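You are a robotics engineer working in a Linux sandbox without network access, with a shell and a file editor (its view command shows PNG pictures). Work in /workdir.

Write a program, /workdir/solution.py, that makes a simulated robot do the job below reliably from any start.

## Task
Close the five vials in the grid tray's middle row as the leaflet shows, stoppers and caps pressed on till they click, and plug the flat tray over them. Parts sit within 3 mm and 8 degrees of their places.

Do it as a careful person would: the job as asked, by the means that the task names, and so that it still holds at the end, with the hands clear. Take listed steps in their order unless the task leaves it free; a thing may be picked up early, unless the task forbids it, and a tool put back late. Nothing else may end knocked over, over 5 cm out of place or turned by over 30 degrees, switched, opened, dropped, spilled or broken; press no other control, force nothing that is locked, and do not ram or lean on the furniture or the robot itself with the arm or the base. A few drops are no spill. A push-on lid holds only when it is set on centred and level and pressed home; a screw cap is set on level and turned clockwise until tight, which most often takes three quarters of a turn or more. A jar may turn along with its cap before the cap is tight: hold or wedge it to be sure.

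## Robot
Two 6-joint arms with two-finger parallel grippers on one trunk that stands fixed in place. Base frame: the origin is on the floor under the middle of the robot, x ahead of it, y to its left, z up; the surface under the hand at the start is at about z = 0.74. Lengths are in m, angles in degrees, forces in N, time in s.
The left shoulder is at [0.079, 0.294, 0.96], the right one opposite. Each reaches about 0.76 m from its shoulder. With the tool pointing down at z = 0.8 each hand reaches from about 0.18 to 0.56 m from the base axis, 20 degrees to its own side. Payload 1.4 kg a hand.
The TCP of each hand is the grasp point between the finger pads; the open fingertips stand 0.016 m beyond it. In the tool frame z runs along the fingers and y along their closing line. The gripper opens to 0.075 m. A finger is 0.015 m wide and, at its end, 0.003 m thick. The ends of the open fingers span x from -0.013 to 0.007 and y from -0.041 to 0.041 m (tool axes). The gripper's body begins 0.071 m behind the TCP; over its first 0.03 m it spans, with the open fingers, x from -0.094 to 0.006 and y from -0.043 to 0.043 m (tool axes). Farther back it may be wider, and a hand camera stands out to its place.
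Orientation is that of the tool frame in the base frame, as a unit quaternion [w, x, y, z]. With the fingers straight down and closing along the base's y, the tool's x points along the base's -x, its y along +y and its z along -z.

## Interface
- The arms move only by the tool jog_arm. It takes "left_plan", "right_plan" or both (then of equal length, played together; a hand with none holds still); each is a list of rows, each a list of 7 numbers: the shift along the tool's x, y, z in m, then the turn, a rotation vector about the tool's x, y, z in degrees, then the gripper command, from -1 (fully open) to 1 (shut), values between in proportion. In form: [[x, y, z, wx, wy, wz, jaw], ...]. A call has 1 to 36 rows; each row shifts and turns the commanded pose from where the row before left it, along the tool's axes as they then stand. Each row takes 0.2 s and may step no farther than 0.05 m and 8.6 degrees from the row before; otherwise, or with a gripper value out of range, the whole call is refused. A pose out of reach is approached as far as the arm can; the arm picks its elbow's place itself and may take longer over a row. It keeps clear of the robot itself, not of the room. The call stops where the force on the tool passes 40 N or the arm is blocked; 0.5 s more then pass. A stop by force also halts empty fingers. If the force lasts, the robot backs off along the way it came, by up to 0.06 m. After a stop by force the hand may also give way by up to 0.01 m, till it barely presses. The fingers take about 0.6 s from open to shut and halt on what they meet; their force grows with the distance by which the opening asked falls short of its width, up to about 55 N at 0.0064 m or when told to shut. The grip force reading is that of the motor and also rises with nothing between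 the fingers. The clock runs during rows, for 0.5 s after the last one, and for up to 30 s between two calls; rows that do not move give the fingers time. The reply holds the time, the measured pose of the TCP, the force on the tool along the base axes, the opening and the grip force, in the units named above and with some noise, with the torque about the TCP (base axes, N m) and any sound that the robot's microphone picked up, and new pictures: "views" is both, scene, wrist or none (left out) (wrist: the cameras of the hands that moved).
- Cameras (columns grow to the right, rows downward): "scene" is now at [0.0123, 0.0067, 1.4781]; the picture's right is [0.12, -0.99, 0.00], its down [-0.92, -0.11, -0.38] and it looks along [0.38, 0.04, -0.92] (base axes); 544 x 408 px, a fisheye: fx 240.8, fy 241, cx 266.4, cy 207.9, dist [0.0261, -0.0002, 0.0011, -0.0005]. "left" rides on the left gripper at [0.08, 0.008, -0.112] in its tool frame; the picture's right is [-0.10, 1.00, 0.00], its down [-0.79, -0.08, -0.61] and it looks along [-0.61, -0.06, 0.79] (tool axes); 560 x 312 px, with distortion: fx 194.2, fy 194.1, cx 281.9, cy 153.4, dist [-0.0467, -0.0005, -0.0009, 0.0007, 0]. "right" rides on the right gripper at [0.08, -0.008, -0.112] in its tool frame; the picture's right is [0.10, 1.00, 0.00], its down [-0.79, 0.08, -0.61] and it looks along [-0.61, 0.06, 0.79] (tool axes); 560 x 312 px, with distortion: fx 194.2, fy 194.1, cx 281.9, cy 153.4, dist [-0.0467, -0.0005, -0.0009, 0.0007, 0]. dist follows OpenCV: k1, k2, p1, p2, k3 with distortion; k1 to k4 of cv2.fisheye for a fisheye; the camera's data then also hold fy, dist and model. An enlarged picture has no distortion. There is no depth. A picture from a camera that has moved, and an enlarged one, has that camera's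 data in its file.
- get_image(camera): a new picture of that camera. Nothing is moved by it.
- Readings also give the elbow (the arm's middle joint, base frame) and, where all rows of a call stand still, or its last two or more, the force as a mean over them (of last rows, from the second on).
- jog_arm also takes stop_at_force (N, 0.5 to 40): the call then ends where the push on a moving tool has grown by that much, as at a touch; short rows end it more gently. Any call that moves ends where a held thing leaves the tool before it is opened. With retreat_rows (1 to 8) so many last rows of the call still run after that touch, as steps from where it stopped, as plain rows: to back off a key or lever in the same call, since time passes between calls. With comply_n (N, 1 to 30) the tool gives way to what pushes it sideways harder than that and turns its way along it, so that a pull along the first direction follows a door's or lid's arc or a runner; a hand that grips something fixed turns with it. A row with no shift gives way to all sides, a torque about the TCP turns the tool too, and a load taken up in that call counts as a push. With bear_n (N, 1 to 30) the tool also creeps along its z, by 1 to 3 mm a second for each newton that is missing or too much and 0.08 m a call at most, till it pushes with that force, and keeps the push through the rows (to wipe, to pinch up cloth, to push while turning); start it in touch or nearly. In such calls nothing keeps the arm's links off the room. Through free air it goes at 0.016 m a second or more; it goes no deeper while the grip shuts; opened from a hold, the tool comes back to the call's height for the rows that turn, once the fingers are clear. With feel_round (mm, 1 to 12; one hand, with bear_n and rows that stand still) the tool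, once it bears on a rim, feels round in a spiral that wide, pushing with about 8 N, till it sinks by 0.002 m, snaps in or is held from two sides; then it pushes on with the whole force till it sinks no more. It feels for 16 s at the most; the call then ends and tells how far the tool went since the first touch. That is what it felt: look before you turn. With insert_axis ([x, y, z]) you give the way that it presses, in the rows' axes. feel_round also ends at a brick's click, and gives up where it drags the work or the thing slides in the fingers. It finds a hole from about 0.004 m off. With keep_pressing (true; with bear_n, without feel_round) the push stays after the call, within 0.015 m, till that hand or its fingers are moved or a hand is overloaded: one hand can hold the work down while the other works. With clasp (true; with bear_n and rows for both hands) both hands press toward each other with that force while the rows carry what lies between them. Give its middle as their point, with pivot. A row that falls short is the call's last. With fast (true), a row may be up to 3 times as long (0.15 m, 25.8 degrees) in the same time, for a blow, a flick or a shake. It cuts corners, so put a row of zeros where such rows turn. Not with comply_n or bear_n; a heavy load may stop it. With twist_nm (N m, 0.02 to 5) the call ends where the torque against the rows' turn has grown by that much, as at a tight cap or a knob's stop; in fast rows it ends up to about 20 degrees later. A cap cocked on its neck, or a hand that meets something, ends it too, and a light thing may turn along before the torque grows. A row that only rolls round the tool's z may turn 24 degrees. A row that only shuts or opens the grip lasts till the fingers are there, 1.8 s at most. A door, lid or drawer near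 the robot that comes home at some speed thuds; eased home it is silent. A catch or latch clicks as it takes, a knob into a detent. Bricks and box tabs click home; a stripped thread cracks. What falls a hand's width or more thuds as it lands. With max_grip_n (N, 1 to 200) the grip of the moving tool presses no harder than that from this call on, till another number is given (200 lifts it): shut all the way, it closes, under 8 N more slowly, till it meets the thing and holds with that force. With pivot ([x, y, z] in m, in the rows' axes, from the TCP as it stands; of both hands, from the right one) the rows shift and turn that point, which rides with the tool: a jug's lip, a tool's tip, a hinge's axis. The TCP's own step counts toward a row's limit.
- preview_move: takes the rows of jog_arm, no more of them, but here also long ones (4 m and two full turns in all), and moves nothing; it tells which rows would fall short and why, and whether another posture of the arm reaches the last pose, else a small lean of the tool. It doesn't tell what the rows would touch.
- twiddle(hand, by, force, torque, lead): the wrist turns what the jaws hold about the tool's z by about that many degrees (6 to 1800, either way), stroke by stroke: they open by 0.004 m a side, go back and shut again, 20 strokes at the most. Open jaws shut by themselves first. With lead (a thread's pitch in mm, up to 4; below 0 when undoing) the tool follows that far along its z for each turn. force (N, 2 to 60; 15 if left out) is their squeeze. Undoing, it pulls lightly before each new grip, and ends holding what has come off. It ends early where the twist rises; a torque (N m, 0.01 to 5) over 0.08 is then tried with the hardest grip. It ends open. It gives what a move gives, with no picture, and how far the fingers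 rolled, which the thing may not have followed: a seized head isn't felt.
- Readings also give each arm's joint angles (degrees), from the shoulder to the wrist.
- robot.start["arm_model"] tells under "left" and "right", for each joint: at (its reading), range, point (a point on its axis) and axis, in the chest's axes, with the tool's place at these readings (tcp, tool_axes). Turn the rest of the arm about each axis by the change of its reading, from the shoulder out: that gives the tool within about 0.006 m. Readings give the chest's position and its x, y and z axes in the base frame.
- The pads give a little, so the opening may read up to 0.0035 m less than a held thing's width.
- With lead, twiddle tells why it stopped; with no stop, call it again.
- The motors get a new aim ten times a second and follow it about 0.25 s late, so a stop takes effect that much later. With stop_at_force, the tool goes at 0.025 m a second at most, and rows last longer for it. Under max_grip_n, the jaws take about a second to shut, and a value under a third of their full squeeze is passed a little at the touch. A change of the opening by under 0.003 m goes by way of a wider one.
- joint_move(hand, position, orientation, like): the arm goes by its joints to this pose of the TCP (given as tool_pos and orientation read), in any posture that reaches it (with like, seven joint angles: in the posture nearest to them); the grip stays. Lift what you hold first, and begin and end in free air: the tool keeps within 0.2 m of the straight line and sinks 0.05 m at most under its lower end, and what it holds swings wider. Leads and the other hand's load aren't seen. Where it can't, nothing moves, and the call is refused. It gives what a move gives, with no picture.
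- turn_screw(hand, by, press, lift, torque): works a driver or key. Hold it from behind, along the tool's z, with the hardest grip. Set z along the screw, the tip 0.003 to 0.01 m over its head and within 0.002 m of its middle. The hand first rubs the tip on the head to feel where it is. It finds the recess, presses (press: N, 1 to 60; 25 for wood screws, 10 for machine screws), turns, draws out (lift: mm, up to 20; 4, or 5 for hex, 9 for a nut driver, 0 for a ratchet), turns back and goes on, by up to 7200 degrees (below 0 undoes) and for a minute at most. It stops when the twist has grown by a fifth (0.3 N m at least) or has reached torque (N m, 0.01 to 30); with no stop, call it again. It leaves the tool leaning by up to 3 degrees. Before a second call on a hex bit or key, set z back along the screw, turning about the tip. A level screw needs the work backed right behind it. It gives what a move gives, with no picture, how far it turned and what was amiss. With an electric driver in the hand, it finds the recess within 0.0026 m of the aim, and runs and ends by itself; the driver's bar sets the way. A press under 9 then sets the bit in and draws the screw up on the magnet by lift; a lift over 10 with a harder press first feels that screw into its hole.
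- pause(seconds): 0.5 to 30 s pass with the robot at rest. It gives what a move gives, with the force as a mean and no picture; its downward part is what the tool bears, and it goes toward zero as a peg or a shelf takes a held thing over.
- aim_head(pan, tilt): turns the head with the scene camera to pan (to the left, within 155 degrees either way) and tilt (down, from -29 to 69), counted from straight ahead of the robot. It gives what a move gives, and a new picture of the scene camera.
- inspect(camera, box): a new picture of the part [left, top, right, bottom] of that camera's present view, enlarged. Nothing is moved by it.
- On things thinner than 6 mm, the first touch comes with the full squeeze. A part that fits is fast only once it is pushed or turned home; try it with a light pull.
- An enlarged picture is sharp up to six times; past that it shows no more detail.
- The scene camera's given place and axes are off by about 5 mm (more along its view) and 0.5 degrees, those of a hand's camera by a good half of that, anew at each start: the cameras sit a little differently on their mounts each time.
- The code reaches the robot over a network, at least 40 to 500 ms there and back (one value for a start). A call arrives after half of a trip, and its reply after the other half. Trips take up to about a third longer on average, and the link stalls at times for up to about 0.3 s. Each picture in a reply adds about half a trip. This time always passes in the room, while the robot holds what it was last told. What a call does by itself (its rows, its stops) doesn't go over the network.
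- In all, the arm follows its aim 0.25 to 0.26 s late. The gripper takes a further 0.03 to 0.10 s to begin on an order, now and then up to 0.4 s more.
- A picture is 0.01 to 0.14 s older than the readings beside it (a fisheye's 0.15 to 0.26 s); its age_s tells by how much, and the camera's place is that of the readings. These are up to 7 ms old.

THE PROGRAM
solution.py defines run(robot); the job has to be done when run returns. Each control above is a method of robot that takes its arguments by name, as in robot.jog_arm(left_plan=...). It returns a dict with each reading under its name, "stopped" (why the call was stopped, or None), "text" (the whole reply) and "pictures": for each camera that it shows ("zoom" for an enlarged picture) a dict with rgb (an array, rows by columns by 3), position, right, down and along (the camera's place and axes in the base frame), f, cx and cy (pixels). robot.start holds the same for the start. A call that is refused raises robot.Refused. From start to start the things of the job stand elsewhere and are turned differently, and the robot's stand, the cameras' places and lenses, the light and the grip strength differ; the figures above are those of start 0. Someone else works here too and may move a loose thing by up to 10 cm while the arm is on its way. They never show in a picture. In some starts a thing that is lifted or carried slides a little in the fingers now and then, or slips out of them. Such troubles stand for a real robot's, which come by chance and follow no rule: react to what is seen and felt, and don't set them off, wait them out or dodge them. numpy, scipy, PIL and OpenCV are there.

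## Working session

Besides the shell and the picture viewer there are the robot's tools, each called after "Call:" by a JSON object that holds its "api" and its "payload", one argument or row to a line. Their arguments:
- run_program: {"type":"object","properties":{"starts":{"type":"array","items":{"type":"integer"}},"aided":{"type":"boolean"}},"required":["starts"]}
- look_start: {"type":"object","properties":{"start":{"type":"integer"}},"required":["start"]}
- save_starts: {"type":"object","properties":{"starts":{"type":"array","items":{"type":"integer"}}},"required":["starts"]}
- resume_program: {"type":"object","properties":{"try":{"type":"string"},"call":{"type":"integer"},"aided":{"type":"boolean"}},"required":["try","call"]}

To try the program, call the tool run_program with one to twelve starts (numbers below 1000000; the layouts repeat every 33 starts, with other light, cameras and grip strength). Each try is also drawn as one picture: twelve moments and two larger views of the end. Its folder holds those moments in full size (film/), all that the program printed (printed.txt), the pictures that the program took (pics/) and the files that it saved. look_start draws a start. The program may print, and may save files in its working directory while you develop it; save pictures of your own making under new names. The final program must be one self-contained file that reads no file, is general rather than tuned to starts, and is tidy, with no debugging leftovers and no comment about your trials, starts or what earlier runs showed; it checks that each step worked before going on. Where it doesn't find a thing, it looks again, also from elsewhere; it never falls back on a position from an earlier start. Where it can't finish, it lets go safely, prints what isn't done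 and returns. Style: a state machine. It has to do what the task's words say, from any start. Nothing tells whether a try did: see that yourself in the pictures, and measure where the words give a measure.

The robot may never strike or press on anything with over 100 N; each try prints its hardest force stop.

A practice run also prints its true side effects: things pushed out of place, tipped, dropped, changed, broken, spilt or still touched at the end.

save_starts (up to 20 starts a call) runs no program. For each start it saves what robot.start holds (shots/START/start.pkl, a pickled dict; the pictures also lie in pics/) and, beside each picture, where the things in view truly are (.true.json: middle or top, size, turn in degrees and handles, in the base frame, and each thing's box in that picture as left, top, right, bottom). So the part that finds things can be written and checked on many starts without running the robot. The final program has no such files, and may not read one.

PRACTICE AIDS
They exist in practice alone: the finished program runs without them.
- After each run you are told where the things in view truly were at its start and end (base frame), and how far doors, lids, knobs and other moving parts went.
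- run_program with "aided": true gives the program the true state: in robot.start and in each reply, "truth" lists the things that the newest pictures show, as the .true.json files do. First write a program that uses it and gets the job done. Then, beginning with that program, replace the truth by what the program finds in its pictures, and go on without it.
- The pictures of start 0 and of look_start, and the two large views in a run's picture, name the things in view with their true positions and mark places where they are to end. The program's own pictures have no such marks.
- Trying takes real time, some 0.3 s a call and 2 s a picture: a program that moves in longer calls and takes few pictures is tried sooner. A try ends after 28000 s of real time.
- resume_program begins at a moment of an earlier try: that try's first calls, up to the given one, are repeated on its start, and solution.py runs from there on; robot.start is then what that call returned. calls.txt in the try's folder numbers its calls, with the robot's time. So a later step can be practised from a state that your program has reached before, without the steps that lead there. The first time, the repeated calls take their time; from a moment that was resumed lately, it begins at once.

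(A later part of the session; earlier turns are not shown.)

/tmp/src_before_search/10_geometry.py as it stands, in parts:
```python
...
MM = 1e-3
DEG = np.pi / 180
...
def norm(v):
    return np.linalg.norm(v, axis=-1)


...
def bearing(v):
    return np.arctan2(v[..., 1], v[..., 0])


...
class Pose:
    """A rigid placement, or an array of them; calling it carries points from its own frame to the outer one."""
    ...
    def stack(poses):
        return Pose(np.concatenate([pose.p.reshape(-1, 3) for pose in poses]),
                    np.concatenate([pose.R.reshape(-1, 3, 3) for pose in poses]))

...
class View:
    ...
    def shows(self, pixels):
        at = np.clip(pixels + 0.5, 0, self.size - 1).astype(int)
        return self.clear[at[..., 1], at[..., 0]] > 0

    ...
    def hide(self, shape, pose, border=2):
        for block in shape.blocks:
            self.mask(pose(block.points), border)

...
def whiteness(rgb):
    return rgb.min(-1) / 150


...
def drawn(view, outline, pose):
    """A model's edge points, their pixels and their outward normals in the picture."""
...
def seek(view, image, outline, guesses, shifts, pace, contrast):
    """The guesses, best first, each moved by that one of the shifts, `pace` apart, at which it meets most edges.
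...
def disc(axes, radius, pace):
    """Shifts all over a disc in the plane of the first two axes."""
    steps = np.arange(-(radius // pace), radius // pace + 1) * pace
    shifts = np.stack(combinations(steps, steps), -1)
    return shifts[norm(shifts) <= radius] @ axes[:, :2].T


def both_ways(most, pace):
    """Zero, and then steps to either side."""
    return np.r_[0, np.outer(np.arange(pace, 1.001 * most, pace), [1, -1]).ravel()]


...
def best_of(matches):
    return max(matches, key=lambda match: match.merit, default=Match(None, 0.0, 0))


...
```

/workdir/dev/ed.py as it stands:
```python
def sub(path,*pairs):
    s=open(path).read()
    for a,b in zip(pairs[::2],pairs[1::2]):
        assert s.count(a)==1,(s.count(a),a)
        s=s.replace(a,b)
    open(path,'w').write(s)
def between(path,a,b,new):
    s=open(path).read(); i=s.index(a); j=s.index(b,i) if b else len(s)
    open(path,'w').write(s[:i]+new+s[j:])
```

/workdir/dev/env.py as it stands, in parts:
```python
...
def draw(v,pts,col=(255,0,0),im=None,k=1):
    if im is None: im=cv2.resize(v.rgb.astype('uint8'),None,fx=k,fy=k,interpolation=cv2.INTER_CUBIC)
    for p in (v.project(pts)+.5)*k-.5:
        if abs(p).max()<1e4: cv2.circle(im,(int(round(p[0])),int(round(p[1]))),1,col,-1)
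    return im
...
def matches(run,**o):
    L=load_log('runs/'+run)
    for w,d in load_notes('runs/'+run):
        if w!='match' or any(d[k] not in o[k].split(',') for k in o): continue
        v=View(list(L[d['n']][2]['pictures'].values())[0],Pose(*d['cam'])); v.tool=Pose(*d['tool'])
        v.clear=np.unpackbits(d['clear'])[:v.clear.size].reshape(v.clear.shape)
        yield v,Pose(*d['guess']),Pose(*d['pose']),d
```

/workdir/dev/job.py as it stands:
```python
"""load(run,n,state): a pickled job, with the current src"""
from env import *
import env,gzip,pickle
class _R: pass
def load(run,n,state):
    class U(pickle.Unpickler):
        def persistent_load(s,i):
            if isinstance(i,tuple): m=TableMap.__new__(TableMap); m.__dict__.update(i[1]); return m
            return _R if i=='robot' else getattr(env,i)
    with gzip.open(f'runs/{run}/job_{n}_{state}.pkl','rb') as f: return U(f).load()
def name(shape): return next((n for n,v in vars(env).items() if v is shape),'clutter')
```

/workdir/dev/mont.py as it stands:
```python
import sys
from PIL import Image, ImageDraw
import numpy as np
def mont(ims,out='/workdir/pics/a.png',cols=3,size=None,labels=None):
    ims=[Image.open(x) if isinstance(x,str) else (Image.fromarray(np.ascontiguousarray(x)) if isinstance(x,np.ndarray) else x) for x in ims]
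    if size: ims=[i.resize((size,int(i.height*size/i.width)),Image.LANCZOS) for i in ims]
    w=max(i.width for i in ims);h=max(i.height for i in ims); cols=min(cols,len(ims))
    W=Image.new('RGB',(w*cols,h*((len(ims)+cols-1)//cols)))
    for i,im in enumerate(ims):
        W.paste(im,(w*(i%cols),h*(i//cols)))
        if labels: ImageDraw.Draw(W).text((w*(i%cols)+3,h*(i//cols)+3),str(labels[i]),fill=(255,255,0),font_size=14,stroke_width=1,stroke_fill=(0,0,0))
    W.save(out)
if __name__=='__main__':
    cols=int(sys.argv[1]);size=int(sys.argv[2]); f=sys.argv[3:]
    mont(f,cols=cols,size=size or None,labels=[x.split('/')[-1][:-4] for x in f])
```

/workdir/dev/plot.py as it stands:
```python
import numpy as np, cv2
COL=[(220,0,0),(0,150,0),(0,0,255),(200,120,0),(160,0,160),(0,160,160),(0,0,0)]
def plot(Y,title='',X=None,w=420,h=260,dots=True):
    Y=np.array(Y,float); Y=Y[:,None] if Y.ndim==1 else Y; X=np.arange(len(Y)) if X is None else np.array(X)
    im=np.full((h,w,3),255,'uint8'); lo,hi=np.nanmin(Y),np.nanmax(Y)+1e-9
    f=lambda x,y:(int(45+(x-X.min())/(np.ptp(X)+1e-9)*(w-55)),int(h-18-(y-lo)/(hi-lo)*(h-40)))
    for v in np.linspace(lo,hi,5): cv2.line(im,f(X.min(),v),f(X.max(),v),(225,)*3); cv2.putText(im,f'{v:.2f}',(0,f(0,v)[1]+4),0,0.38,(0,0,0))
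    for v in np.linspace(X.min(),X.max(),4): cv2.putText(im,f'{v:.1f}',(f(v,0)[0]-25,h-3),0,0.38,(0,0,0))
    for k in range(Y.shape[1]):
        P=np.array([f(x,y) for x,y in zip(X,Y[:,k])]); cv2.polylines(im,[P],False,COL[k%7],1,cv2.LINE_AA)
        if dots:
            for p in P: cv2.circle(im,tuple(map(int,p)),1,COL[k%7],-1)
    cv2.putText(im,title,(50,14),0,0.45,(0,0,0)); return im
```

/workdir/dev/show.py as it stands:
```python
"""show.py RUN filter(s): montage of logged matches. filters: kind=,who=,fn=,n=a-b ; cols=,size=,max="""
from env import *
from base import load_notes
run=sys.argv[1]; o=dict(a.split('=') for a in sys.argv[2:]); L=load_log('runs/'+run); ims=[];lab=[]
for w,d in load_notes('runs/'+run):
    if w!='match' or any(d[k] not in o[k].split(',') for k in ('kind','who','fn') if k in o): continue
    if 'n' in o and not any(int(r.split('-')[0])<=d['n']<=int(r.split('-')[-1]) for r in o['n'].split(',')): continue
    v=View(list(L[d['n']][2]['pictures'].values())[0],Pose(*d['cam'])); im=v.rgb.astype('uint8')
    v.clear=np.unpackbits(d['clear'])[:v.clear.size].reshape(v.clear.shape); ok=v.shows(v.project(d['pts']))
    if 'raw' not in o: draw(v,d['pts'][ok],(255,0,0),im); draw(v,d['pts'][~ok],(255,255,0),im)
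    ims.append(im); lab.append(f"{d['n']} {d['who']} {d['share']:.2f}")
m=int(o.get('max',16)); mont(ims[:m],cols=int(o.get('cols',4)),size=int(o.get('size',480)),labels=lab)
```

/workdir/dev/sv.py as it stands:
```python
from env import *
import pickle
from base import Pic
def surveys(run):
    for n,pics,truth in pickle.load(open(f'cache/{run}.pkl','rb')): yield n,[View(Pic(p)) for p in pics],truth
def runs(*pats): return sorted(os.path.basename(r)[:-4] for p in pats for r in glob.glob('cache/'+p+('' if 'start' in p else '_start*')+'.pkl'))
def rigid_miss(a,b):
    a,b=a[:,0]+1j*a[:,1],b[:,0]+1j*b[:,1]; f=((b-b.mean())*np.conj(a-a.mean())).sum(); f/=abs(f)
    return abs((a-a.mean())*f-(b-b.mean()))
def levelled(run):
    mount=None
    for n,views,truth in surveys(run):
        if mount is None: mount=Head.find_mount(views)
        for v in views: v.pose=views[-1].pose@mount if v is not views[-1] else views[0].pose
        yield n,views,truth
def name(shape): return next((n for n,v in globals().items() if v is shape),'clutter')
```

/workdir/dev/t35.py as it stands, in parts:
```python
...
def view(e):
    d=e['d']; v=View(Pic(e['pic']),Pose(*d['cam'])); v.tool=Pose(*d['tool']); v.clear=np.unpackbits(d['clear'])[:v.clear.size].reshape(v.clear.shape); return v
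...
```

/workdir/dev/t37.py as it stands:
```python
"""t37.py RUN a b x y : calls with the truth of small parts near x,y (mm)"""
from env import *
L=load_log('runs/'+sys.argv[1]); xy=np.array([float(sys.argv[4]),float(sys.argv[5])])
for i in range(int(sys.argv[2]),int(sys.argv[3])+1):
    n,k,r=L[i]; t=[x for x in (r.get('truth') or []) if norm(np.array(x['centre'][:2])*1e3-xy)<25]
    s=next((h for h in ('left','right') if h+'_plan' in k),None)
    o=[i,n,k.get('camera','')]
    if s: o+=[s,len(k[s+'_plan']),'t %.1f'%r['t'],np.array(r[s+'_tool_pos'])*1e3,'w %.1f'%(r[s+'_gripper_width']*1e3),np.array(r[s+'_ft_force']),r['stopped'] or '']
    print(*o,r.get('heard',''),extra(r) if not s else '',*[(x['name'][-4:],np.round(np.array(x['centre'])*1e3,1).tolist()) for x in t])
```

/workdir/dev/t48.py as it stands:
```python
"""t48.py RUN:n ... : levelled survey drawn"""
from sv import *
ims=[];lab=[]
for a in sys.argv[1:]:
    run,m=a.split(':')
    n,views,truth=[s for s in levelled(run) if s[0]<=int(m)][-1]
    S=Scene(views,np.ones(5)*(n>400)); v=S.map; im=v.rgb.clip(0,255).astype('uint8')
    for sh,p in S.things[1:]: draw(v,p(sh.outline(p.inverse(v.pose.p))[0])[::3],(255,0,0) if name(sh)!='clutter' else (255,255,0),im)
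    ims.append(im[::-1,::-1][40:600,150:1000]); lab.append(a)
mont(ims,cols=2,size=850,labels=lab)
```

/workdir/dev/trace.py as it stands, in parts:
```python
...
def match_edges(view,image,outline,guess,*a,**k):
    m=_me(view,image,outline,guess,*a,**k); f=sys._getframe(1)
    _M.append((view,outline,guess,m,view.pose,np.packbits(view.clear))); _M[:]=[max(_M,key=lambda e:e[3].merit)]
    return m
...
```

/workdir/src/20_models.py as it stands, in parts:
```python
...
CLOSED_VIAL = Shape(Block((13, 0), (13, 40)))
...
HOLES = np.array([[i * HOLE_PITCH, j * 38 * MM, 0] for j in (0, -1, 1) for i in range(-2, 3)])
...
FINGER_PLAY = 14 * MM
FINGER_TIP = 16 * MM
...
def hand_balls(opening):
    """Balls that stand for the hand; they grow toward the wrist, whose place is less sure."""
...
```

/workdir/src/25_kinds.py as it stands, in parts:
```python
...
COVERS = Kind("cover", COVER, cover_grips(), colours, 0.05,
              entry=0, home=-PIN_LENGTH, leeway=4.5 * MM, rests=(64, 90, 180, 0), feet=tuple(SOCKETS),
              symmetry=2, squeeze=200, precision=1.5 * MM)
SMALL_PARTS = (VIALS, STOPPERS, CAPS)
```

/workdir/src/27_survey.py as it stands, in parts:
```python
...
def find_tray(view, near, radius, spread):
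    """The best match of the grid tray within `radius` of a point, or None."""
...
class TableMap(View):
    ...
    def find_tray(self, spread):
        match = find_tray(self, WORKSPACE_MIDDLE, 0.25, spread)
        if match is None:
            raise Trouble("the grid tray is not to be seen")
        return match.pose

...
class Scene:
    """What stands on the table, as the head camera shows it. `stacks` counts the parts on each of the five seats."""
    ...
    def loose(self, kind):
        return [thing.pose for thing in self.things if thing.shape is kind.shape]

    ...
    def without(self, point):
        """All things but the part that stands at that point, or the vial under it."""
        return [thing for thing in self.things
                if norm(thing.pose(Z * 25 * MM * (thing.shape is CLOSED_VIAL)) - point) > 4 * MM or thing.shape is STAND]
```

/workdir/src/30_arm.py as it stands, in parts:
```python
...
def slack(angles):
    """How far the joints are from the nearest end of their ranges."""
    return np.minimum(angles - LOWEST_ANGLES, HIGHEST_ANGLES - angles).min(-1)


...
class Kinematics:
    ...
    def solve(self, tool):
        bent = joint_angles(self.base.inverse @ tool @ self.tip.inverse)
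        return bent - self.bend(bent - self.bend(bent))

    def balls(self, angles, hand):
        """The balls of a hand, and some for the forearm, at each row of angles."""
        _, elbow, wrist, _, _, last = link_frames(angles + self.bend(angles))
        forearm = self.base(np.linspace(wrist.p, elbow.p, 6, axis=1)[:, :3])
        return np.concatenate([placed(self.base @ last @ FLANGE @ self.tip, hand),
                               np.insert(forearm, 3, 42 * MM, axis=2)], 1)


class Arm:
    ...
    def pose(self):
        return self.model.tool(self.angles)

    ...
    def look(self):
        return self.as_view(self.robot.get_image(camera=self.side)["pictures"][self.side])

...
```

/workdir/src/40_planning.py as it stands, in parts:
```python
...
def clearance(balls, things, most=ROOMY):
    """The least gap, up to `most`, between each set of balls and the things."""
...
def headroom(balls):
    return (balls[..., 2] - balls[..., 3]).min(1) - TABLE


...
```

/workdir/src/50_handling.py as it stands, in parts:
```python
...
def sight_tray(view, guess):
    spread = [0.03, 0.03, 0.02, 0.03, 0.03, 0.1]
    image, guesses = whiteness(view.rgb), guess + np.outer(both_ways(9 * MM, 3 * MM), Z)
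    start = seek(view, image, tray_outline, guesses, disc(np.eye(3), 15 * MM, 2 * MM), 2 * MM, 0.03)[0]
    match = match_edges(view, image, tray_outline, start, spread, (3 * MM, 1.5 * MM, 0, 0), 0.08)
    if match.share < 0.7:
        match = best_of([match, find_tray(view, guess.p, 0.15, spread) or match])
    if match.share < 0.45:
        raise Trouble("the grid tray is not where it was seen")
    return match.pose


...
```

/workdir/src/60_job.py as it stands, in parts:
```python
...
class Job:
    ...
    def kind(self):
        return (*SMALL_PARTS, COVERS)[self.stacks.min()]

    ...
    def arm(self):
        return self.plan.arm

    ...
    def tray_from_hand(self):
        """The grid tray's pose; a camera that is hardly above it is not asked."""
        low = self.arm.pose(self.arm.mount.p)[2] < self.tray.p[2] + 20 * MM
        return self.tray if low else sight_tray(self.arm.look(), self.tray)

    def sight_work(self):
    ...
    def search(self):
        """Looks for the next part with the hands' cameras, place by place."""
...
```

```bash
cd /workdir/dev && export OMP_NUM_THREADS=1 OPENBLAS_NUM_THREADS=1 && python3 - <<'EOF'
import re,glob,numpy as np
sh=[]
for f in sorted(glob.glob('../runs/0[23]*/printed.txt')):
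    if f[8:11] not in ('024','029','031'): continue
    st=''
    for l in open(f):
        if l.startswith('#'): st=l.split(None,2)[2].strip()
        m=re.match(r'\s+#(\d+) tray \[(.*?)\] \[(.*?)\] tilt (\S+) (\S+) (\d+)',l)
        if m:
            d=np.array(m[2].split(),float); sh.append(float(m[5]))
            if np.linalg.norm(d)>9 and 'SURVEY' not in st or float(m[5])<.55: print(f[8:19],st,l.strip())
print(len(sh),np.percentile(sh,[0,1,5,25,50,75]))
EOF
python3 show.py 031_start33 n=798,810 cols=2 size=900
```

```text
024_start19 INSERT vial [1 0 0 1 1] #290 tray [ 2.  -8.6  8.1] [ 0.4 -0.3  0.9] tilt 0.2 0.1 24
024_start8/ INSERT cap [3 2 2 3 3] #933 tray [-0.8 -0.6 -1.4] [ 0.1 -0.2  0. ] tilt 0.4 0.54 143
024_start8/ CHECK cap [3 2 2 3 3] #937 tray [1.2 0.1 3.3] [-0.1 -0.1 -0.1] tilt 0.5 0.54 136
024_start8/ INSERT cap [3 2 3 3 3] #981 tray [ 0.6 -0.  -1. ] [-0.1 -0.1  0.2] tilt 0.6 0.52 108
024_start8/ CHECK cap [3 2 3 3 3] #987 tray [1.2 1.7 2.7] [ 0.1 -0.1  0. ] tilt 0.6 0.52 100
024_start8/ CARRY cover [3 3 3 3 3] #1029 tray [-0.1  0.2  0. ] [ 0. -0. -0.] tilt 0.0 0.48 30
029_start10 ALIGN cover [3 3 3 3 3] #919 tray [-1.7 -1.7 -0. ] [ 0.  -0.  -0.2] tilt 0.0 0.05 2
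029_start3/ CARRY cover [3 3 3 3 3] #962 tray [-0.4 -0.3  0. ] [-0.  -0.  -0.1] tilt 0.0 0.3 21
031_start33 INSERT cap [3 2 2 2 3] #810 tray [ -1.3 -44.4  -0.7] [-0.1  0.1 -0.1] tilt 0.1 0.69 147
031_start33 TUG cap [3 2 2 2 3] #821 tray [  1.8 -12.5   1.3] [-0.3 -0.3 -0.3] tilt 0.4 0.59 147
031_start41 ALIGN cap [3 2 3 3 3] #872 tray [-0.1 -0.3  0.6] [-0. -0. -0.] tilt 0.3 0.54 102
031_start41 INSERT cap [3 2 3 3 3] #885 tray [ 0.1 -0.4 -1.8] [ 0.   0.1 -0.1] tilt 0.4 0.54 110
031_start41 PRESS cap [3 2 3 3 3] #914 tray [0.5 0.8 0.5] [-0.   0.  -0.2] tilt 0.3 0.53 107
031_start41 CHECK cap [3 2 3 3 3] #982 tray [ 0.9  2.1 -0.1] [ 0.1 -0.1  0.4] tilt 0.4 0.48 84
031_start42 ALIGN cap [3 3 2 3 3] #999 tray [ 0.4 -0.4  2. ] [-0.3 -0.2  0.1] tilt 0.3 0.52 130
3172 [0.05 0.59 0.69 0.78 0.83 0.88]
```

View /workdir/pics/a.png

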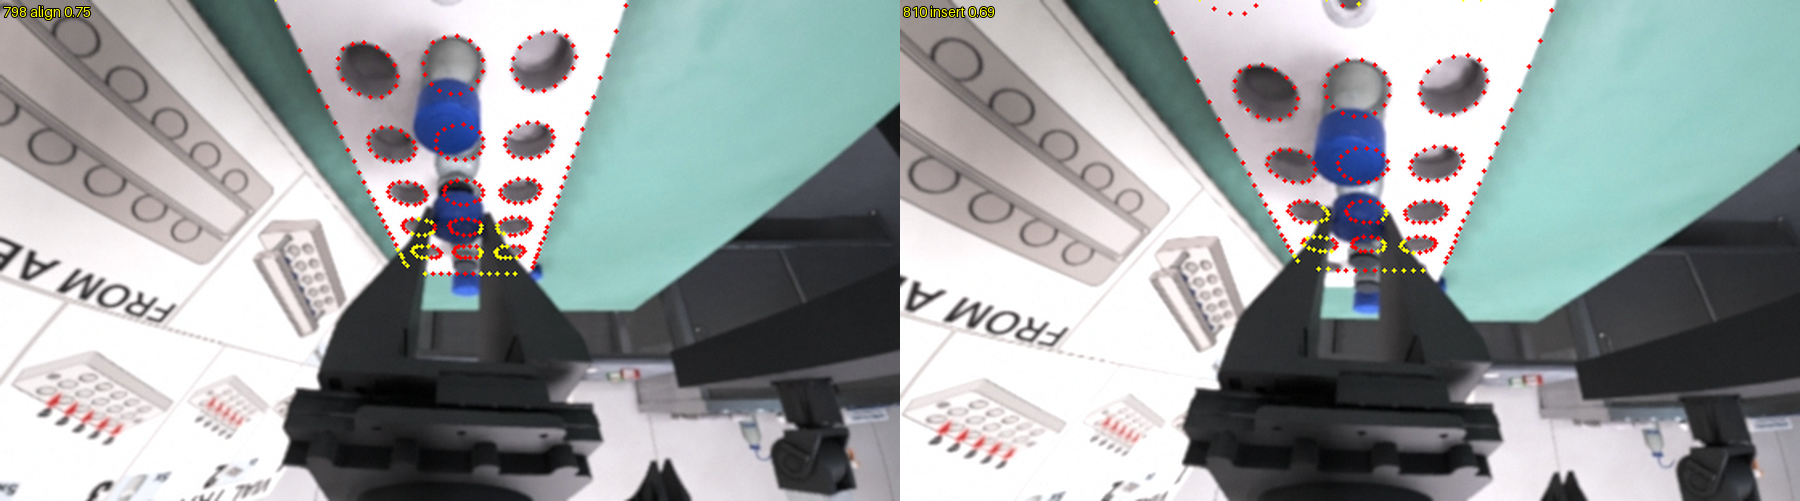

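```bash
cd /workdir/dev && export OMP_NUM_THREADS=1 OPENBLAS_NUM_THREADS=1 && cat > t49.py <<'EOF'
from env import *
import re,time
spread = [0.03, 0.03, 0.02, 0.03, 0.03, 0.1]
def local(view,guess):
    image, guesses = whiteness(view.rgb), guess + np.outer(both_ways(9 * MM, 3 * MM), Z)
    start = seek(view, image, tray_outline, guesses, disc(np.eye(3), 15 * MM, 2 * MM), 2 * MM, 0.03)[0]
    return match_edges(view, image, tray_outline, start, spread, (3 * MM, 1.5 * MM, 0, 0), 0.08)
R=[];ims=[];lab=[]
for run in sys.argv[1:]:
    st={int(m[1]):np.array(m[2].split(),int) for l in open(f'runs/{run}/printed.txt') if (m:=re.match(r'#(\d+) t=.*\[(.*)\]',l))}
    for i,(v,g,p,d) in enumerate(matches(run,fn='sight_tray')):
        if d['who']=='survey' or (i%8 and d['share']>.7): continue
        stacks=st[max(k for k in st if k<d['n'])]
        for s in np.flatnonzero(stacks): v.hide(CLOSED_VIAL,g@Pose(HOLES[s]))
        m=local(v,g); o=[local(v,g@Pose(h)) for h in HOLES[[1,3,7,12]]]
        R.append([d['share'],m.share,m.count,norm(m.pose.p-p.p)*1e3,max(x.share for x in o),max(x.merit for x in o)/m.merit])
        if m.share<.7: ims.append(draw(v,m.pose(drawn(v,tray_outline,m.pose)[0])[v.shows(drawn(v,tray_outline,m.pose)[1])])); lab.append(f"{run} {d['n']} {m.share:.2f}")
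R=np.array(R); np.set_printoptions(precision=2); print(len(R)); print(np.percentile(R,[0,5,25,50,75,95,100],axis=0)); print(lab)
if ims: mont(ims[::1+len(ims)//7],cols=3,size=600,labels=lab[::1+len(ims)//7])
EOF
time python3 t49.py 031_start33 031_start41 031_start42 024_start8 031_start49 031_start38
```

```text
121
[[  0.48   0.7   54.     0.     0.57   0.51]
 [  0.54   0.78  67.     0.02   0.66   0.55]
 [  0.64   0.89  94.     0.07   0.78   0.64]
 [  0.73   0.93 132.     0.13   0.84   0.71]
 [  0.82   0.95 158.     0.23   0.89   0.78]
 [  0.92   0.98 254.     0.7    0.94   0.89]
 [  0.99   1.   285.    43.99   0.97   1.69]]
['031_start33 826 0.70']
real	0m24.685s
user	0m24.225s
sys	0m0.176s
```

View /workdir/pics/a.png

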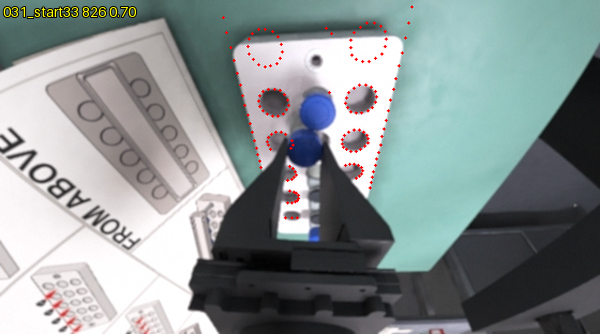

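```bash
cd /workdir/dev && python3 - <<'EOF'
from ed import *
sub('../src/50_handling.py','''    if match.share < 0.7:
        match = best_of([match, find_tray(view, guess.p, 0.15, spread) or match])
    if match.share < 0.45:
''','''    elsewhere = find_tray(view, guess.p, 0.15, spread) if match.share < 0.88 else None
    if match.share < 0.5 or elsewhere and elsewhere.merit > 1.25 * match.merit:
''')
sub('../src/60_job.py','''        low = self.arm.pose(self.arm.mount.p)[2] < self.tray.p[2] + 20 * MM
        return self.tray if low else sight_tray(self.arm.look(), self.tray)
''','''        if self.arm.pose(self.arm.mount.p)[2] < self.tray.p[2] + 20 * MM:
            return self.tray
        view = self.arm.look()
        for seat in np.flatnonzero(self.stacks):
            view.hide(CLOSED_VIAL, self.tray @ Pose(HOLES[seat]))
        return sight_tray(view, self.tray)
''')
EOF
sed -n '/^#8[89][0-9] /,/^#13[0-9][0-9]/p' ../runs/031_start36/printed.txt | grep -E "plan|lower|align:|TUG|CHECK|seated|SET_DOWN" | sed -E 's/lower .*(( P?\([^)]*\)){5} turn)/lower ..\1/' | cut -c1-220 | head -50
```

```text
#889 t=1096 CHECK cap [3 2 2 3 3]
    #892 seated [0.5 0.8 0. ] [ 0.3  0.4 -0. ] tilt 0.1 0.85 128
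   plan left seat 1 cost 0.8 part [ 373.1 -171.1  740. ] tilt 0 slant 42 [-6.9  0.  19.7] [-55.  52.   1.  -6.  -3.   5.] [-21.  62. -37.  32. -30.  41.]
    lower .. (-0.6 -0.3 10.7|2) (-0.1 0.0 8.7|2) (0.9 0.4 8.4|3) (1.3 1.0 7.7|5) (3.4 -0.2 7.2|6) turn 1.6 w 24.4
    lower .. (-0.9 0.6 0.4|2) (0.5 0.1 -1.0|4) (0.6 1.0 -1.0|4) (1.6 0.7 -1.8|5) (2.0 1.6 -2.0|7) turn 3.4 w 24.8
align: the cap has turned in the fingers
   plan left seat table cost 5.8 part [598.5  22.9 793.7] tilt 0 slant 63 [-6.   2.3 18.6] [-18.  53.  -2. -18. -35.  23.] [ 23.  33.  41.  21. -27. -75.]
#978 t=1191 SET_DOWN cap [3 2 3 3 3]
    lower .. (0.1 0.0 4.8|3) (-0.9 -0.6 3.3|4) (-1.2 -0.8 2.9|7) (-1.4 -0.8 2.6|7) (-1.5 -1.1 2.1|10) turn 1.8 w 24.4
   plan left seat 1 cost 2.9 part [346.6 270.3 755.2] tilt 92 slant 60 [-9.2  0.  17.3] [ 24.  35.  40.  23. -31. -74.] [-34.  52.  -2. -16.  30. -18.]
    lower .. (-2.5 0.7 11.6|2) (-2.7 2.0 8.0|3) (-1.1 0.6 6.8|3) (1.1 -0.8 6.5|3) (1.5 0.7 5.6|6) turn 0.9 w 24.4
    lower .. (-1.2 0.9 11.0|2) (-0.3 -0.9 10.5|2) (0.6 0.1 9.2|4) (1.4 -0.6 8.9|6) P(1.0 -0.8 8.1|6) turn 0.9 w 24.4
    lower .. (2.2 -1.4 0.4|6) (2.4 -1.0 -0.1|5) (2.3 -0.8 -0.9|5) (2.1 -1.0 -1.6|7) P(2.0 -0.3 -2.6|9) turn 3.3 w 24.4
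    lower P(0.6 1.4 -0.8|11) P(0.9 1.9 -2.0|14) P(1.6 1.4 -3.2|16) P(2.1 1.8 -4.8|17) turn 1.5 w 24.5
#1076 t=1290 TUG cap [3 2 3 3 3]
    lower .. (3.2 -1.0 9.9|4) (2.6 -0.5 9.3|5) (2.2 -0.6 8.6|7) P(1.9 -0.2 7.6|7) P(0.9 -0.4 6.4|10) turn 5.0 w 24.2
    lower .. (2.4 -0.5 8.2|6) (2.5 -0.4 7.9|8) P(2.8 -0.3 7.2|8) P(1.9 -0.1 5.9|9) P(1.6 -0.7 4.3|13) turn 3.4 w 24.1
    lower .. (2.3 -0.5 8.0|6) (2.7 -0.3 8.0|7) P(2.4 -0.4 7.3|9) P(1.2 1.0 5.4|8) P(1.3 0.4 3.9|11) turn 3.6 w 24.3
    lower .. P(0.2 -0.8 11.3|3) P(0.1 0.2 11.5|3) P(0.6 0.9 10.8|10) P(0.3 0.5 11.5|12) P(-0.3 -0.2 10.5|19) turn 14.1 w 24.3
align: the cap has turned in the fingers
   plan left seat table cost 7.8 part [597.3  21.3 793.7] tilt 0 slant 80 [-12.7   0.   12.4] [ -39.   95.  -77.  146.   48. -167.] [-27.  46.   4.  50. -10. -81.]
#1200 t=1393 SET_DOWN cap [3 2 3 3 3]
    lower .. (0.2 0.6 4.8|3) (-0.1 0.3 3.1|3) (-0.1 0.5 0.7|1) (-0.1 0.2 -0.5|4) (0.0 0.2 -0.9|8) turn 0.0 w 24.3
   plan left seat 1 cost 2.9 part [341.5  54.9 752.8] tilt 91 slant 70 [-10.5   0.   15.6] [-23.  43.  15.  36. -21. -75.] [-36.  53.   6. -36.  35. -13.]
    lower .. (1.6 -0.6 9.4|3) (1.8 0.0 9.5|5) (1.8 -0.2 9.3|5) (1.9 -0.8 9.2|5) (2.3 -0.6 9.2|6) turn 2.0 w 24.6
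    lower .. (2.3 -0.0 8.3|5) (2.0 -0.4 8.2|5) (2.4 -0.1 7.9|6) P(1.9 0.1 7.1|7) P(1.6 0.3 5.1|9) turn 3.2 w 24.6
    lower .. (2.1 -0.8 -1.3|6) (2.4 -0.9 -1.6|6) (2.0 -0.6 -2.1|6) (1.9 -0.3 -2.2|8) P(1.5 -0.6 -3.1|9) turn 4.4 w 24.6
```

```bash
cd /workdir/dev && export OMP_NUM_THREADS=1 OPENBLAS_NUM_THREADS=1 && sed -n '/^#9[01][0-9] .*CARRY/,/align:/p' ../runs/031_start36/printed.txt | cut -c1-420;  python3 show.py 031_start36 n=915-967 fn=sight_held cols=4 size=480
```

```text
#914 t=1135 CARRY cap [3 2 3 3 3]
    #916 held [0.  0.1 0.4] [-0.2 -0.   0. ] tilt 0.2 0.97 98
    #917 tray [-0.5 -0.4 -0.8] [-0.2 -0.2 -0.2] tilt 0.3 0.73 118
#917 t=1141 ALIGN cap [3 2 3 3 3]
    #919 held [ 0.  -0.2 -0.2] [-0.5 -0.1  0. ] tilt 1.0 0.97 100
    #920 tray [ 0.2 -1.   1.4] [-0.1  0.  -0.1] tilt 0.3 0.67 126
    #922 held [-0.1 -0.   0. ] [ 0. -0. -0.] tilt 0.6 0.99 101
    #923 tray [-0.1  0.4  0. ] [-0.1  0.  -0. ] tilt 0.4 0.7 126
#923 t=1144 INSERT cap [3 2 3 3 3]
    lower (-0.7 -1.1 16.0|-0) (-0.2 -0.7 15.9|1) (-0.0 0.3 15.5|1) (0.7 0.4 13.7|2) (-0.6 -0.3 10.7|2) (-0.1 0.0 8.7|2) (0.9 0.4 8.4|3) (1.3 1.0 7.7|5) (3.4 -0.2 7.2|6) turn 1.6 w 24.4
    #933 held [ 0.  -0.  -0.1] [1.6 0.6 0. ] tilt 0.4 0.99 101
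    #934 tray [-0.9 -1.2 -2. ] [ 0.1 -0.  -0.2] tilt 0.2 0.59 109
#935 t=1154 ALIGN cap [3 2 3 3 3]
    #937 held [-0.2  0.5  0.1] [ 1.6  0.6 -0.1] tilt 1.8 0.83 85
    #938 tray [0.4 0.4 2.4] [-0.1 -0.1  0.1] tilt 0.3 0.68 126
    #943 held [-0.1  0.3  0.1] [ 0.2  0.1 -0. ] tilt 0.5 0.92 94
    #944 tray [ 1.   2.  -0.2] [-0.1  0.1  0.3] tilt 0.3 0.65 114
#944 t=1160 INSERT cap [3 2 3 3 3]
    lower (0.9 -1.0 16.9|0) (0.5 0.1 16.8|1) (0.2 -0.3 15.3|1) (0.9 -0.7 14.1|0) (0.7 0.6 14.1|3) (-0.2 -0.9 10.5|2) (0.2 -0.5 8.6|2) (0.4 0.3 7.8|3) (0.9 1.3 7.7|3) (4.0 -0.3 6.9|5) (3.2 0.1 5.7|6) (3.1 0.3 5.2|5) (-0.9 0.6 0.4|2) (0.5 0.1 -1.0|4) (0.6 1.0 -1.0|4) (1.6 0.7 -1.8|5) (2.0 1.6 -2.0|7) turn 3.4 w 24.8
    #962 held [ 1.1  2.  -0.1] [9.7 4.  0.2] tilt 7.7 0.78 91
    #963 tray [-0.8  1.2 -2.7] [0.3 0.2 0. ] tilt 0.1 0.55 106
#964 t=1176 ALIGN cap [3 2 3 3 3]
    #966 held [-5.5  2.4 -0.8] [ 6.3  2.5 -0.1] tilt 8.2 0.57 123
    #967 tray [ 1.  -0.9  3. ] [-0.3 -0.  -0.1] tilt 0.3 0.59 118
align: the cap has turned in the fingers
```

View /workdir/pics/a.png

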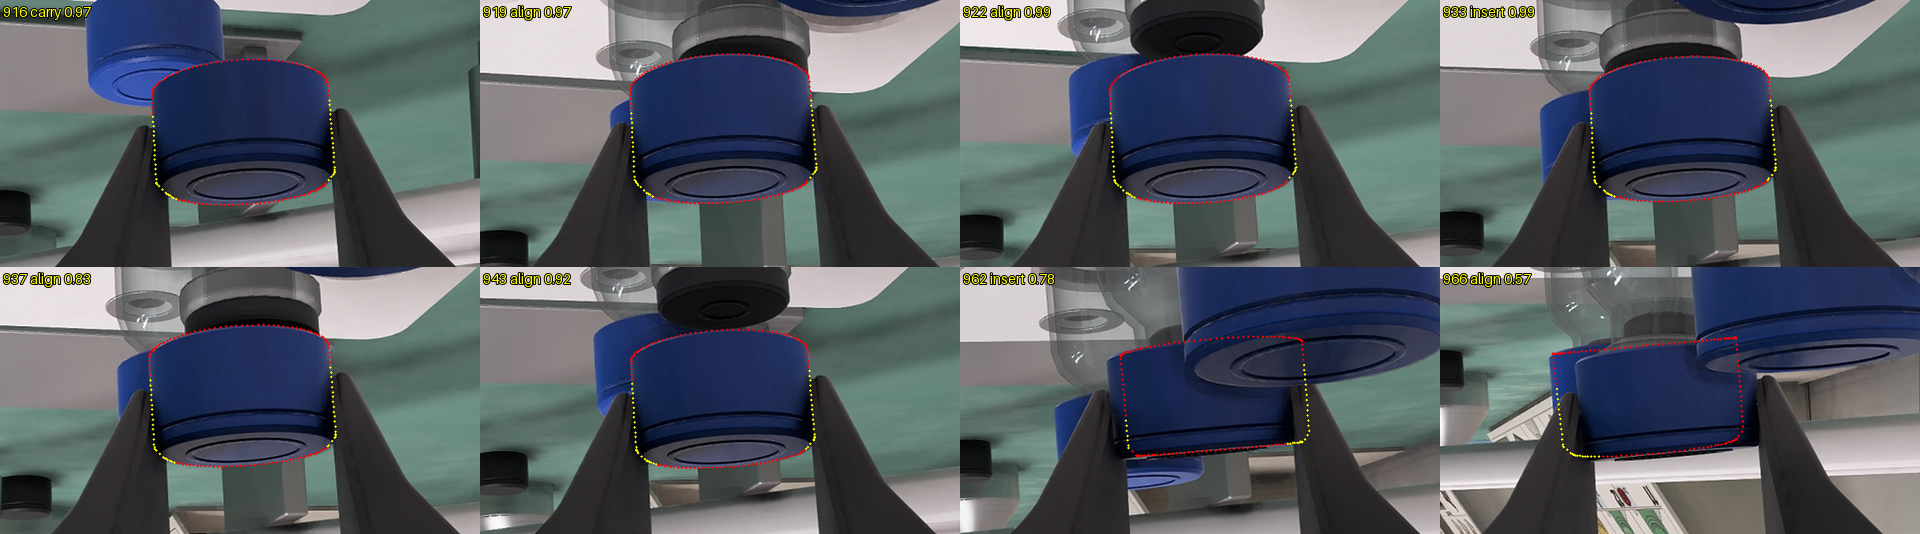

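```bash
cd /workdir/dev && export OMP_NUM_THREADS=1 OPENBLAS_NUM_THREADS=1 && python3 t37.py 031_start36 922 970 600 28 | grep -vE "^[0-9]+ (inspect|get_image)" | sed 's/jog_arm  left//' | cut -c1-210 | sed -n '1,3p;6,11p;24,45p'; cat retries.py
```

```text
924  1 t 1145.7 [597.3  32.1 833.6] w 24.4 [-6.6  1.8 -0.5]    ('vial', [597.0, 29.0, 776.0]) (' cap', [597.0, 29.0, 817.0]) ('pper', [597.0, 29.0, 798.0])
925  1 t 1146.5 [597.7  31.8 833.5] w 24.4 [-0.8  0.9  0.8]    ('vial', [597.0, 29.0, 776.0]) (' cap', [598.0, 28.0, 817.0]) ('pper', [597.0, 29.0, 798.0])
926  1 t 1147.3 [598.7  32.  833.1] w 24.4 [-8.5  3.5  1.1]    ('vial', [597.0, 29.0, 776.0]) (' cap', [598.0, 28.0, 817.0]) ('pper', [597.0, 29.0, 798.0])
929  1 t 1149.8 [598.5  32.  826.3] w 24.4 [-1.5  1.4  2.2]    ('vial', [597.0, 29.0, 776.0]) (' cap', [598.0, 28.0, 811.0]) ('pper', [597.0, 29.0, 798.0])
930  1 t 1150.6 [599.1  31.2 826. ] w 24.4 [-2.   0.9  2.7]    ('vial', [598.0, 29.0, 776.0]) (' cap', [599.0, 28.0, 810.0]) ('pper', [598.0, 29.0, 798.0])
931  1 t 1151.6 [599.7  31.1 825.3] w 24.4 [-0.1  0.8  5.2]    ('vial', [598.0, 28.0, 776.0]) (' cap', [600.0, 27.0, 810.0]) ('pper', [598.0, 28.0, 798.0])
932  1 t 1152.4 [599.3  29.  824.7] w 24.4 [5.5 0.7 5.9]    ('vial', [599.0, 28.0, 776.0]) (' cap', [600.0, 26.0, 810.0]) ('pper', [599.0, 27.0, 797.0])
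935  1 t 1153.7 [600.4  27.7 825.6] w 24.4 [-12.2   4.7   1.9]    ('vial', [599.0, 28.0, 776.0]) (' cap', [601.0, 26.0, 810.0]) ('pper', [600.0, 27.0, 798.0])
936  5 t 1155.4 [596.7  30.2 829.1] w 24.4 [10.6 -3.2 -1.8]    ('vial', [598.0, 28.0, 776.0]) (' cap', [597.0, 27.0, 812.0]) ('pper', [598.0, 28.0, 798.0])
953  1 t 1167.6 [600.4  32.9 825.1] w 24.4 [0.  0.3 3. ]    ('vial', [599.0, 28.0, 776.0]) (' cap', [600.0, 27.0, 810.0]) ('pper', [599.0, 28.0, 798.0])
954  1 t 1168.5 [599.9  29.9 824.1] w 25.0 [ 5.9 -0.6  5.3]    ('vial', [599.0, 28.0, 776.0]) (' cap', [600.0, 26.0, 809.0]) ('pper', [599.0, 27.0, 797.0])
955  1 t 1169.3 [599.9  31.  822.9] w 24.8 [ 6.7 -1.4  5.6]    ('vial', [599.0, 28.0, 776.0]) (' cap', [600.0, 26.0, 809.0]) ('pper', [599.0, 28.0, 797.0])
956  1 t 1170.1 [599.9  31.3 822.3] w 24.8 [ 6.8 -2.   5.4]    ('vial', [599.0, 28.0, 776.0]) (' cap', [600.0, 26.0, 808.0]) ('pper', [599.0, 28.0, 797.0])
957  1 t 1170.9 [599.   34.9 817.6] w 24.8 [ 3.6 -1.3  2.1]    ('vial', [598.0, 30.0, 776.0]) (' cap', [599.0, 30.0, 803.0]) ('pper', [599.0, 30.0, 798.0])
958  1 t 1171.7 [598.9  33.4 816.2] w 24.8 [ 1.7 -1.3  3.6]    ('vial', [598.0, 29.0, 776.0]) (' cap', [599.0, 29.0, 802.0]) ('pper', [599.0, 29.0, 798.0])
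959  1 t 1172.5 [599.7  33.6 816.2] w 24.8 [ 2.7 -1.8  4.3]    ('vial', [599.0, 29.0, 776.0]) (' cap', [600.0, 29.0, 802.0]) ('pper', [599.0, 29.0, 798.0])
960  1 t 1173.4 [599.7  32.8 815.3] w 24.8 [ 3.2 -0.5  5.2]    ('vial', [599.0, 28.0, 776.0]) (' cap', [600.0, 27.0, 801.0]) ('pper', [599.0, 27.0, 798.0])
961  1 t 1174.2 [600.6  32.7 815.1] w 24.8 [ 0.7 -0.6  6.9]    ('vial', [599.0, 28.0, 776.0]) (' cap', [600.0, 26.0, 802.0]) ('pper', [600.0, 27.0, 798.0])
964  1 t 1175.5 [601.   30.5 816.9] w 24.8 [-10.6   3.1   2.6]    ('vial', [599.0, 27.0, 777.0]) (' cap', [601.0, 25.0, 802.0]) ('pper', [600.0, 26.0, 798.0])
965  7 t 1177.5 [594.1  38.8 823.9] w 24.8 [11.  -3.3 -2.3]    ('vial', [596.0, 30.0, 781.0]) (' cap', [594.0, 32.0, 808.0]) ('pper', [594.0, 32.0, 802.0])
968  1 t 1179.0 [597.3  37.6 825.2] w 24.8 [-8.3  2.   2.3]    ('vial', [599.0, 28.0, 776.0]) (' cap', [598.0, 31.0, 811.0]) ('pper', [599.0, 28.0, 798.0])
969  7 t 1181.0 [595.4  38.2 847.3] w 24.8 [-0.9 -0.3 -3.9]    ('vial', [598.0, 29.0, 776.0]) (' cap', [595.0, 32.0, 831.0]) ('pper', [598.0, 29.0, 798.0])
970  36 t 1188.8 [313.  567.8 969.1] w 24.4 [3.4 4.6 1.1]    ('vial', [598.0, 29.0, 776.0]) ('pper', [598.0, 29.0, 798.0])
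"""for each part that needed more than one INSERT: the ends of its descents"""
import sys,re
for run in sys.argv[1:]:
    T=open(run+'/printed.txt').read()
    for blk in re.split(r'(?m)^(?=#\d+ t=\d+ CHOOSE)',T)[1:]:
        ins=re.split(r'(?m)^(?=#\d+ t=\d+ INSERT)',blk)[1:]
        if len(ins)<2: continue
        p=re.search(r'plan (\w)\w+ seat (\S+).*slant (\d+)',blk)
        print(run.split('_')[-1],ins[0].split()[3],*p.groups())
        for i in ins:
            i=re.split(r'(?m)^#\d+ t=\d+ (?!INSERT)',i)[0]
            lows=[''.join(re.findall(r'\([^)]*\)',l)[-2:]) for l in i.split('\n') if 'lower' in l]
            h=re.search(r'held (.*)',i); t=re.search(r'tray (\[.*?\])',i)
            print('  ',i.split()[0],*lows,'T',t and re.sub(' +',' ',t.group(1)),'H',h and re.sub(' +',' ',h.group(1)))
```

```bash
cd /workdir/dev && cat > stats.py <<'EOF'
"""first-attempt success of inserts by kind / slant"""
import sys,re,glob,numpy as np
R=[]
for run in sorted(r for p in sys.argv[1:] for r in glob.glob('../runs/'+p+'_*')):
    T=open(run+'/printed.txt').read()
    for blk in re.split(r'(?m)^(?=   plan )',T)[1:]:
        ins=re.findall(r'(?m)^#(\d+) t=\d+ INSERT (\w+)',blk)
        p=re.search(r'plan (\w)\w+ seat (\S+) cost (\S+).*slant (\d+) \[.*?\] \[.*?\] \[(.*?)\]',blk)
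        if not ins or not p: continue
        q=np.array(p[5].split(),float); R.append((run[8:],ins[0][0],ins[0][1],p[1],p[2],int(p[4]),q,len(ins)-(('snap ignored' in blk) and len(ins)>1)))
for k in ('vial','stopper','cap'):
    print(k,*['%d-%d: %d/%d'%(a,b,sum(r[7]>1 for r in S),len(S)) for a,b in ((0,20),(21,30),(31,40),(41,45),(46,50),(51,180)) if (S:=[r for r in R if r[2]==k and a<=r[5]<=b])])
    print('  |roll|',*['%d-%d: %d/%d'%(a,b,sum(r[7]>1 for r in S),len(S)) for a,b in ((0,15),(16,30),(31,50),(51,70),(71,180)) if (S:=[r for r in R if r[2]==k and a<=abs(r[6][5])<=b])])
    print('  |yaw|',*['%d-%d: %d/%d'%(a,b,sum(r[7]>1 for r in S),len(S)) for a,b in ((0,8),(9,16),(17,24),(25,32),(33,180)) if (S:=[r for r in R if r[2]==k and a<=abs(r[6][4])<=b])])
    print('  elbow',*['%d-%d: %d/%d'%(a,b,sum(r[7]>1 for r in S),len(S)) for a,b in ((-90,-40),(-39,-30),(-29,-20),(-19,0),(1,180)) if (S:=[r for r in R if r[2]==k and a<=r[6][2]<=b])])
for r in R:
    if r[7]>2 or r[2]=='cover' and r[7]>1: print(*r)
EOF
python3 stats.py 024 029 031
```

```text
vial 0-20: 0/12 21-30: 1/72 31-40: 4/33 41-45: 5/32 46-50: 4/13 51-180: 0/4
  |roll| 0-15: 11/85 16-30: 3/37 31-50: 0/36 51-70: 0/8
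  |yaw| 0-8: 10/77 9-16: 1/34 17-24: 3/39 25-32: 0/8 33-180: 0/8
  elbow -90--40: 0/5 -39--30: 2/29 -29--20: 8/59 -19-0: 3/64 1-180: 1/9
stopper 21-30: 10/66 31-40: 10/62 41-45: 2/24 46-50: 0/10 51-180: 0/1
  |roll| 0-15: 0/8 16-30: 4/31 31-50: 9/65 51-70: 9/59
  |yaw| 0-8: 0/4 9-16: 1/11 17-24: 10/66 25-32: 11/81 33-180: 0/1
  elbow -90--40: 0/4 -39--30: 13/74 -29--20: 6/56 -19-0: 2/26 1-180: 1/3
cap 21-30: 6/63 31-40: 5/52 41-45: 4/25 46-50: 0/11 51-180: 6/8
  |roll| 0-15: 2/6 16-30: 4/29 31-50: 7/64 51-70: 8/59 71-180: 0/1
  |yaw| 9-16: 0/7 17-24: 6/59 25-32: 10/81 33-180: 5/12
  elbow -90--40: 1/9 -39--30: 6/63 -29--20: 5/50 -19-0: 4/29 1-180: 5/8
024_start11 463 stopper r 1 30 [ 22.  56. -29.  51.  23. -55.] 4
024_start13 408 stopper l 4 30 [ -4.  52. -21.  49. -27.  63.] 6
024_start13 588 stopper l 2 30 [-14.  54. -24.  46. -25.  52.] 5
024_start19 571 stopper l 4 42 [-23.  62. -34.  21. -19.  19.] 3
024_start6 408 stopper l 3 30 [-13.  56. -30.  41. -26.  52.] 4
024_start6 545 stopper l 2 30 [-17.  60. -37.  43. -25.  47.] 4
024_start8 430 stopper l 3 35 [-13.  61. -37.  40. -26.  42.] 4
024_start8 1039 cover l 2 90 [-45.  80. -17. -62.  54.  91.] 2
029_start1 447 stopper r 0 35 [ 14.  56. -26.  38.  25. -39.] 5
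029_start16 183 vial l 2 48 [-27.  67. -34.  12.   1.  -0.] 3
029_start3 1035 cover l 2 60 [ -7.  70. -48.  52. -59.  75.] 2
029_start5 802 cap l 2 25 [-26.  45. -11.  43. -24.  60.] 8
029_start5 1078 cap l 2 40 [-21.  38.   6.  21. -35.  50.] 8
029_start5 1478 cap r 2 60 [ 53.  46.   7. -11. -45.  36.] 3
029_start5 1617 cap r 2 65 [ 54.  46.  11. -21. -48.  33.] 8
029_start5 1822 cap r 2 55 [ 37.  40.  16. -23.  18. -11.] 5
029_start5 2000 cap r 2 55 [ 29.  63. -36.  45.  54. -70.] 8
031_start36 352 stopper l 4 35 [ -9.  54. -23.  34. -26.  45.] 3
031_start36 1015 cap l 1 60 [-34.  52.  -2. -16.  30. -18.] 7
031_start36 1236 cap l 1 70 [-36.  53.   6. -36.  35. -13.] 8
031_start42 1143 cover l 2 45 [-29.  48. -12.  19. -34.  39.] 3
031_start43 331 vial l 4 50 [-26.  62. -23.   1.   2.   2.] 3
```

```bash
cd /workdir/dev && export OMP_NUM_THREADS=1 OPENBLAS_NUM_THREADS=1 && cat > t50.py <<'EOF'
"""t50.py RUN:n kind [x y]: best grips with their limiting things"""
from sv import *
from job import load
for a in sys.argv[2:]:
    run,m=a.split(':'); kind={k.name:k for k in (*SMALL_PARTS,COVERS)}[sys.argv[1]]
    n,views,truth=[s for s in levelled(run) if s[0]<=int(m)][-1]
    j=load(run,n+6,'choose'); S=Scene(views,j.stacks); pose=max(S.loose(kind),key=lambda p:p.p[0]); things=S.without(pose.p); G=kind.grips
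    print(a,pose.p*1e3,'tray',S.tray.p*1e3)
    for arm in j.arms:
        tools=Pose.stack([(pose@kind.turns)[None]@G.poses[:,None]]); gi=np.repeat(np.arange(len(G.poses)),kind.symmetry)
        q=arm.model.solve(tools); ok=np.flatnonzero(slack(q)>0); rows=[]
        for i in ok:
            b=arm.model.balls(q[i][None],hand_balls(G.widths[gi[i]]+FINGER_PLAY))
            if headroom(b)[0]<0: continue
            g={}
            for t in things: g[name(t.shape)]=min(g.get(name(t.shape),1),clearance(b,[t])[0])
            rows.append((min(g.values()),i,{k:round(v*1e3,1) for k,v in g.items() if v<.01}))
        for g,i,d in sorted(rows,key=lambda r:-r[0])[:4]: print('  ',arm.side,G.widths[gi[i]],'tip',tools[i](Z*FINGER_TIP)*1e3,'pitch %.0f head %.0f'%(180-tools[i].tilt/DEG,bearing(tools[i].axis)/DEG),'slack %.0f lifted %.0f'%(slack(q[i])/DEG,slack(arm.model.solve(tools[i]+Z*.04))/DEG),*[f'{k} {v}' for k,v in d.items()])
EOF
python3 t50.py cover 031_start41:993 024_start8:998; python3 t50.py stopper 024_start19:700
```

```text
024_start19:700 [712.2  -0.1 740. ] tray [618.2 -75.2 768. ]Traceback (most recent call last):
  File "/workdir/dev/t50.py", line 7, in <module>
    j=load(run,n+6,'choose'); S=Scene(views,j.stacks); pose=max(S.loose(kind),key=lambda p:p.p[0]); things=S.without(pose.p); G=kind.grips
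  File "/workdir/dev/job.py", line 10, in load
    with gzip.open(f'runs/{run}/job_{n}_{state}.pkl','rb') as f: return U(f).load()
         ~~~~~~~~~^^^^^^^^^^^^^^^^^^^^^^^^^^^^^^^^^^^^^^^^
    binary_file = GzipFile(filename, gz_mode, compresslevel)
    fileobj = self.myfileobj = builtins.open(filename, mode or 'rb')
                               ~~~~~~~~~~~~~^^^^^^^^^^^^^^^^^^^^^^^^
FileNotFoundError: [Errno 2] No such file or directory: 'runs/031_start41/job_992_choose.pkl'
```

```bash
cd /workdir/dev && export OMP_NUM_THREADS=1 OPENBLAS_NUM_THREADS=1 && cat >> sv.py <<'EOF'
def job_after(run,n,state='choose'):
    from job import load
    return load(run,min(k for f in glob.glob(f'runs/{run}/job_*_{state}.pkl') if (k:=int(f.split('job_')[1].split('_')[0]))>=n),state)
EOF
sed -i "s/j=load(run,n+6,'choose')/j=job_after(run,n)/; s/if headroom(b)\[0\]<0: continue/if headroom(b)[0]<-.006: continue/; s/g={}/g={'table':headroom(b)[0]+.003}/" t50.py; python3 t50.py cover 031_start41:993 024_start8:998; python3 t50.py stopper 024_start19:700; python3 t48.py 024_start19:10 024_start19:700
```

```text
031_start41:993 [ 672.  -104.6  809.1] tray [603.2  69.2 768. ]
   right 0.054 tip [ 600.7 -107.   747.7] pitch 40 head 2 slack 49 lifted 47 table 4.6 TRAY -3.4 STAND -0.4
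   right 0.054 tip [ 600.1 -107.   747.2] pitch 35 head 2 slack 40 lifted 39 table 4.6 TRAY -3.5 STAND -0.4
   right 0.054 tip [ 599.4 -107.   746.7] pitch 30 head 2 slack 30 lifted 28 table 4.6 TRAY -3.5 STAND -0.4
   right 0.054 tip [ 598.5 -107.   746.3] pitch 25 head 2 slack 18 lifted 14 table 4.6 TRAY -3.5 STAND -0.4
024_start8:998 [674.6 -99.  811. ] tray [604.3  74.2 768. ]
   right 0.054 tip [ 603.5 -101.8  751.4] pitch 49 head 2 slack 56 lifted 56 table 7.3 TRAY -3.5 STAND 2.8
   right 0.054 tip [ 603.  -101.8  751. ] pitch 44 head 2 slack 56 lifted 55 table 7.4 TRAY -3.5 STAND 2.8
   right 0.054 tip [ 602.5 -101.9  750.6] pitch 39 head 2 slack 49 lifted 48 table 7.4 TRAY -3.5 STAND 2.8
   right 0.054 tip [ 601.8 -101.9  750.2] pitch 34 head 2 slack 41 lifted 39 table 7.4 TRAY -3.6 STAND 2.8
024_start19:700 [712.2  -0.1 740. ] tray [618.2 -75.2 768. ]
```

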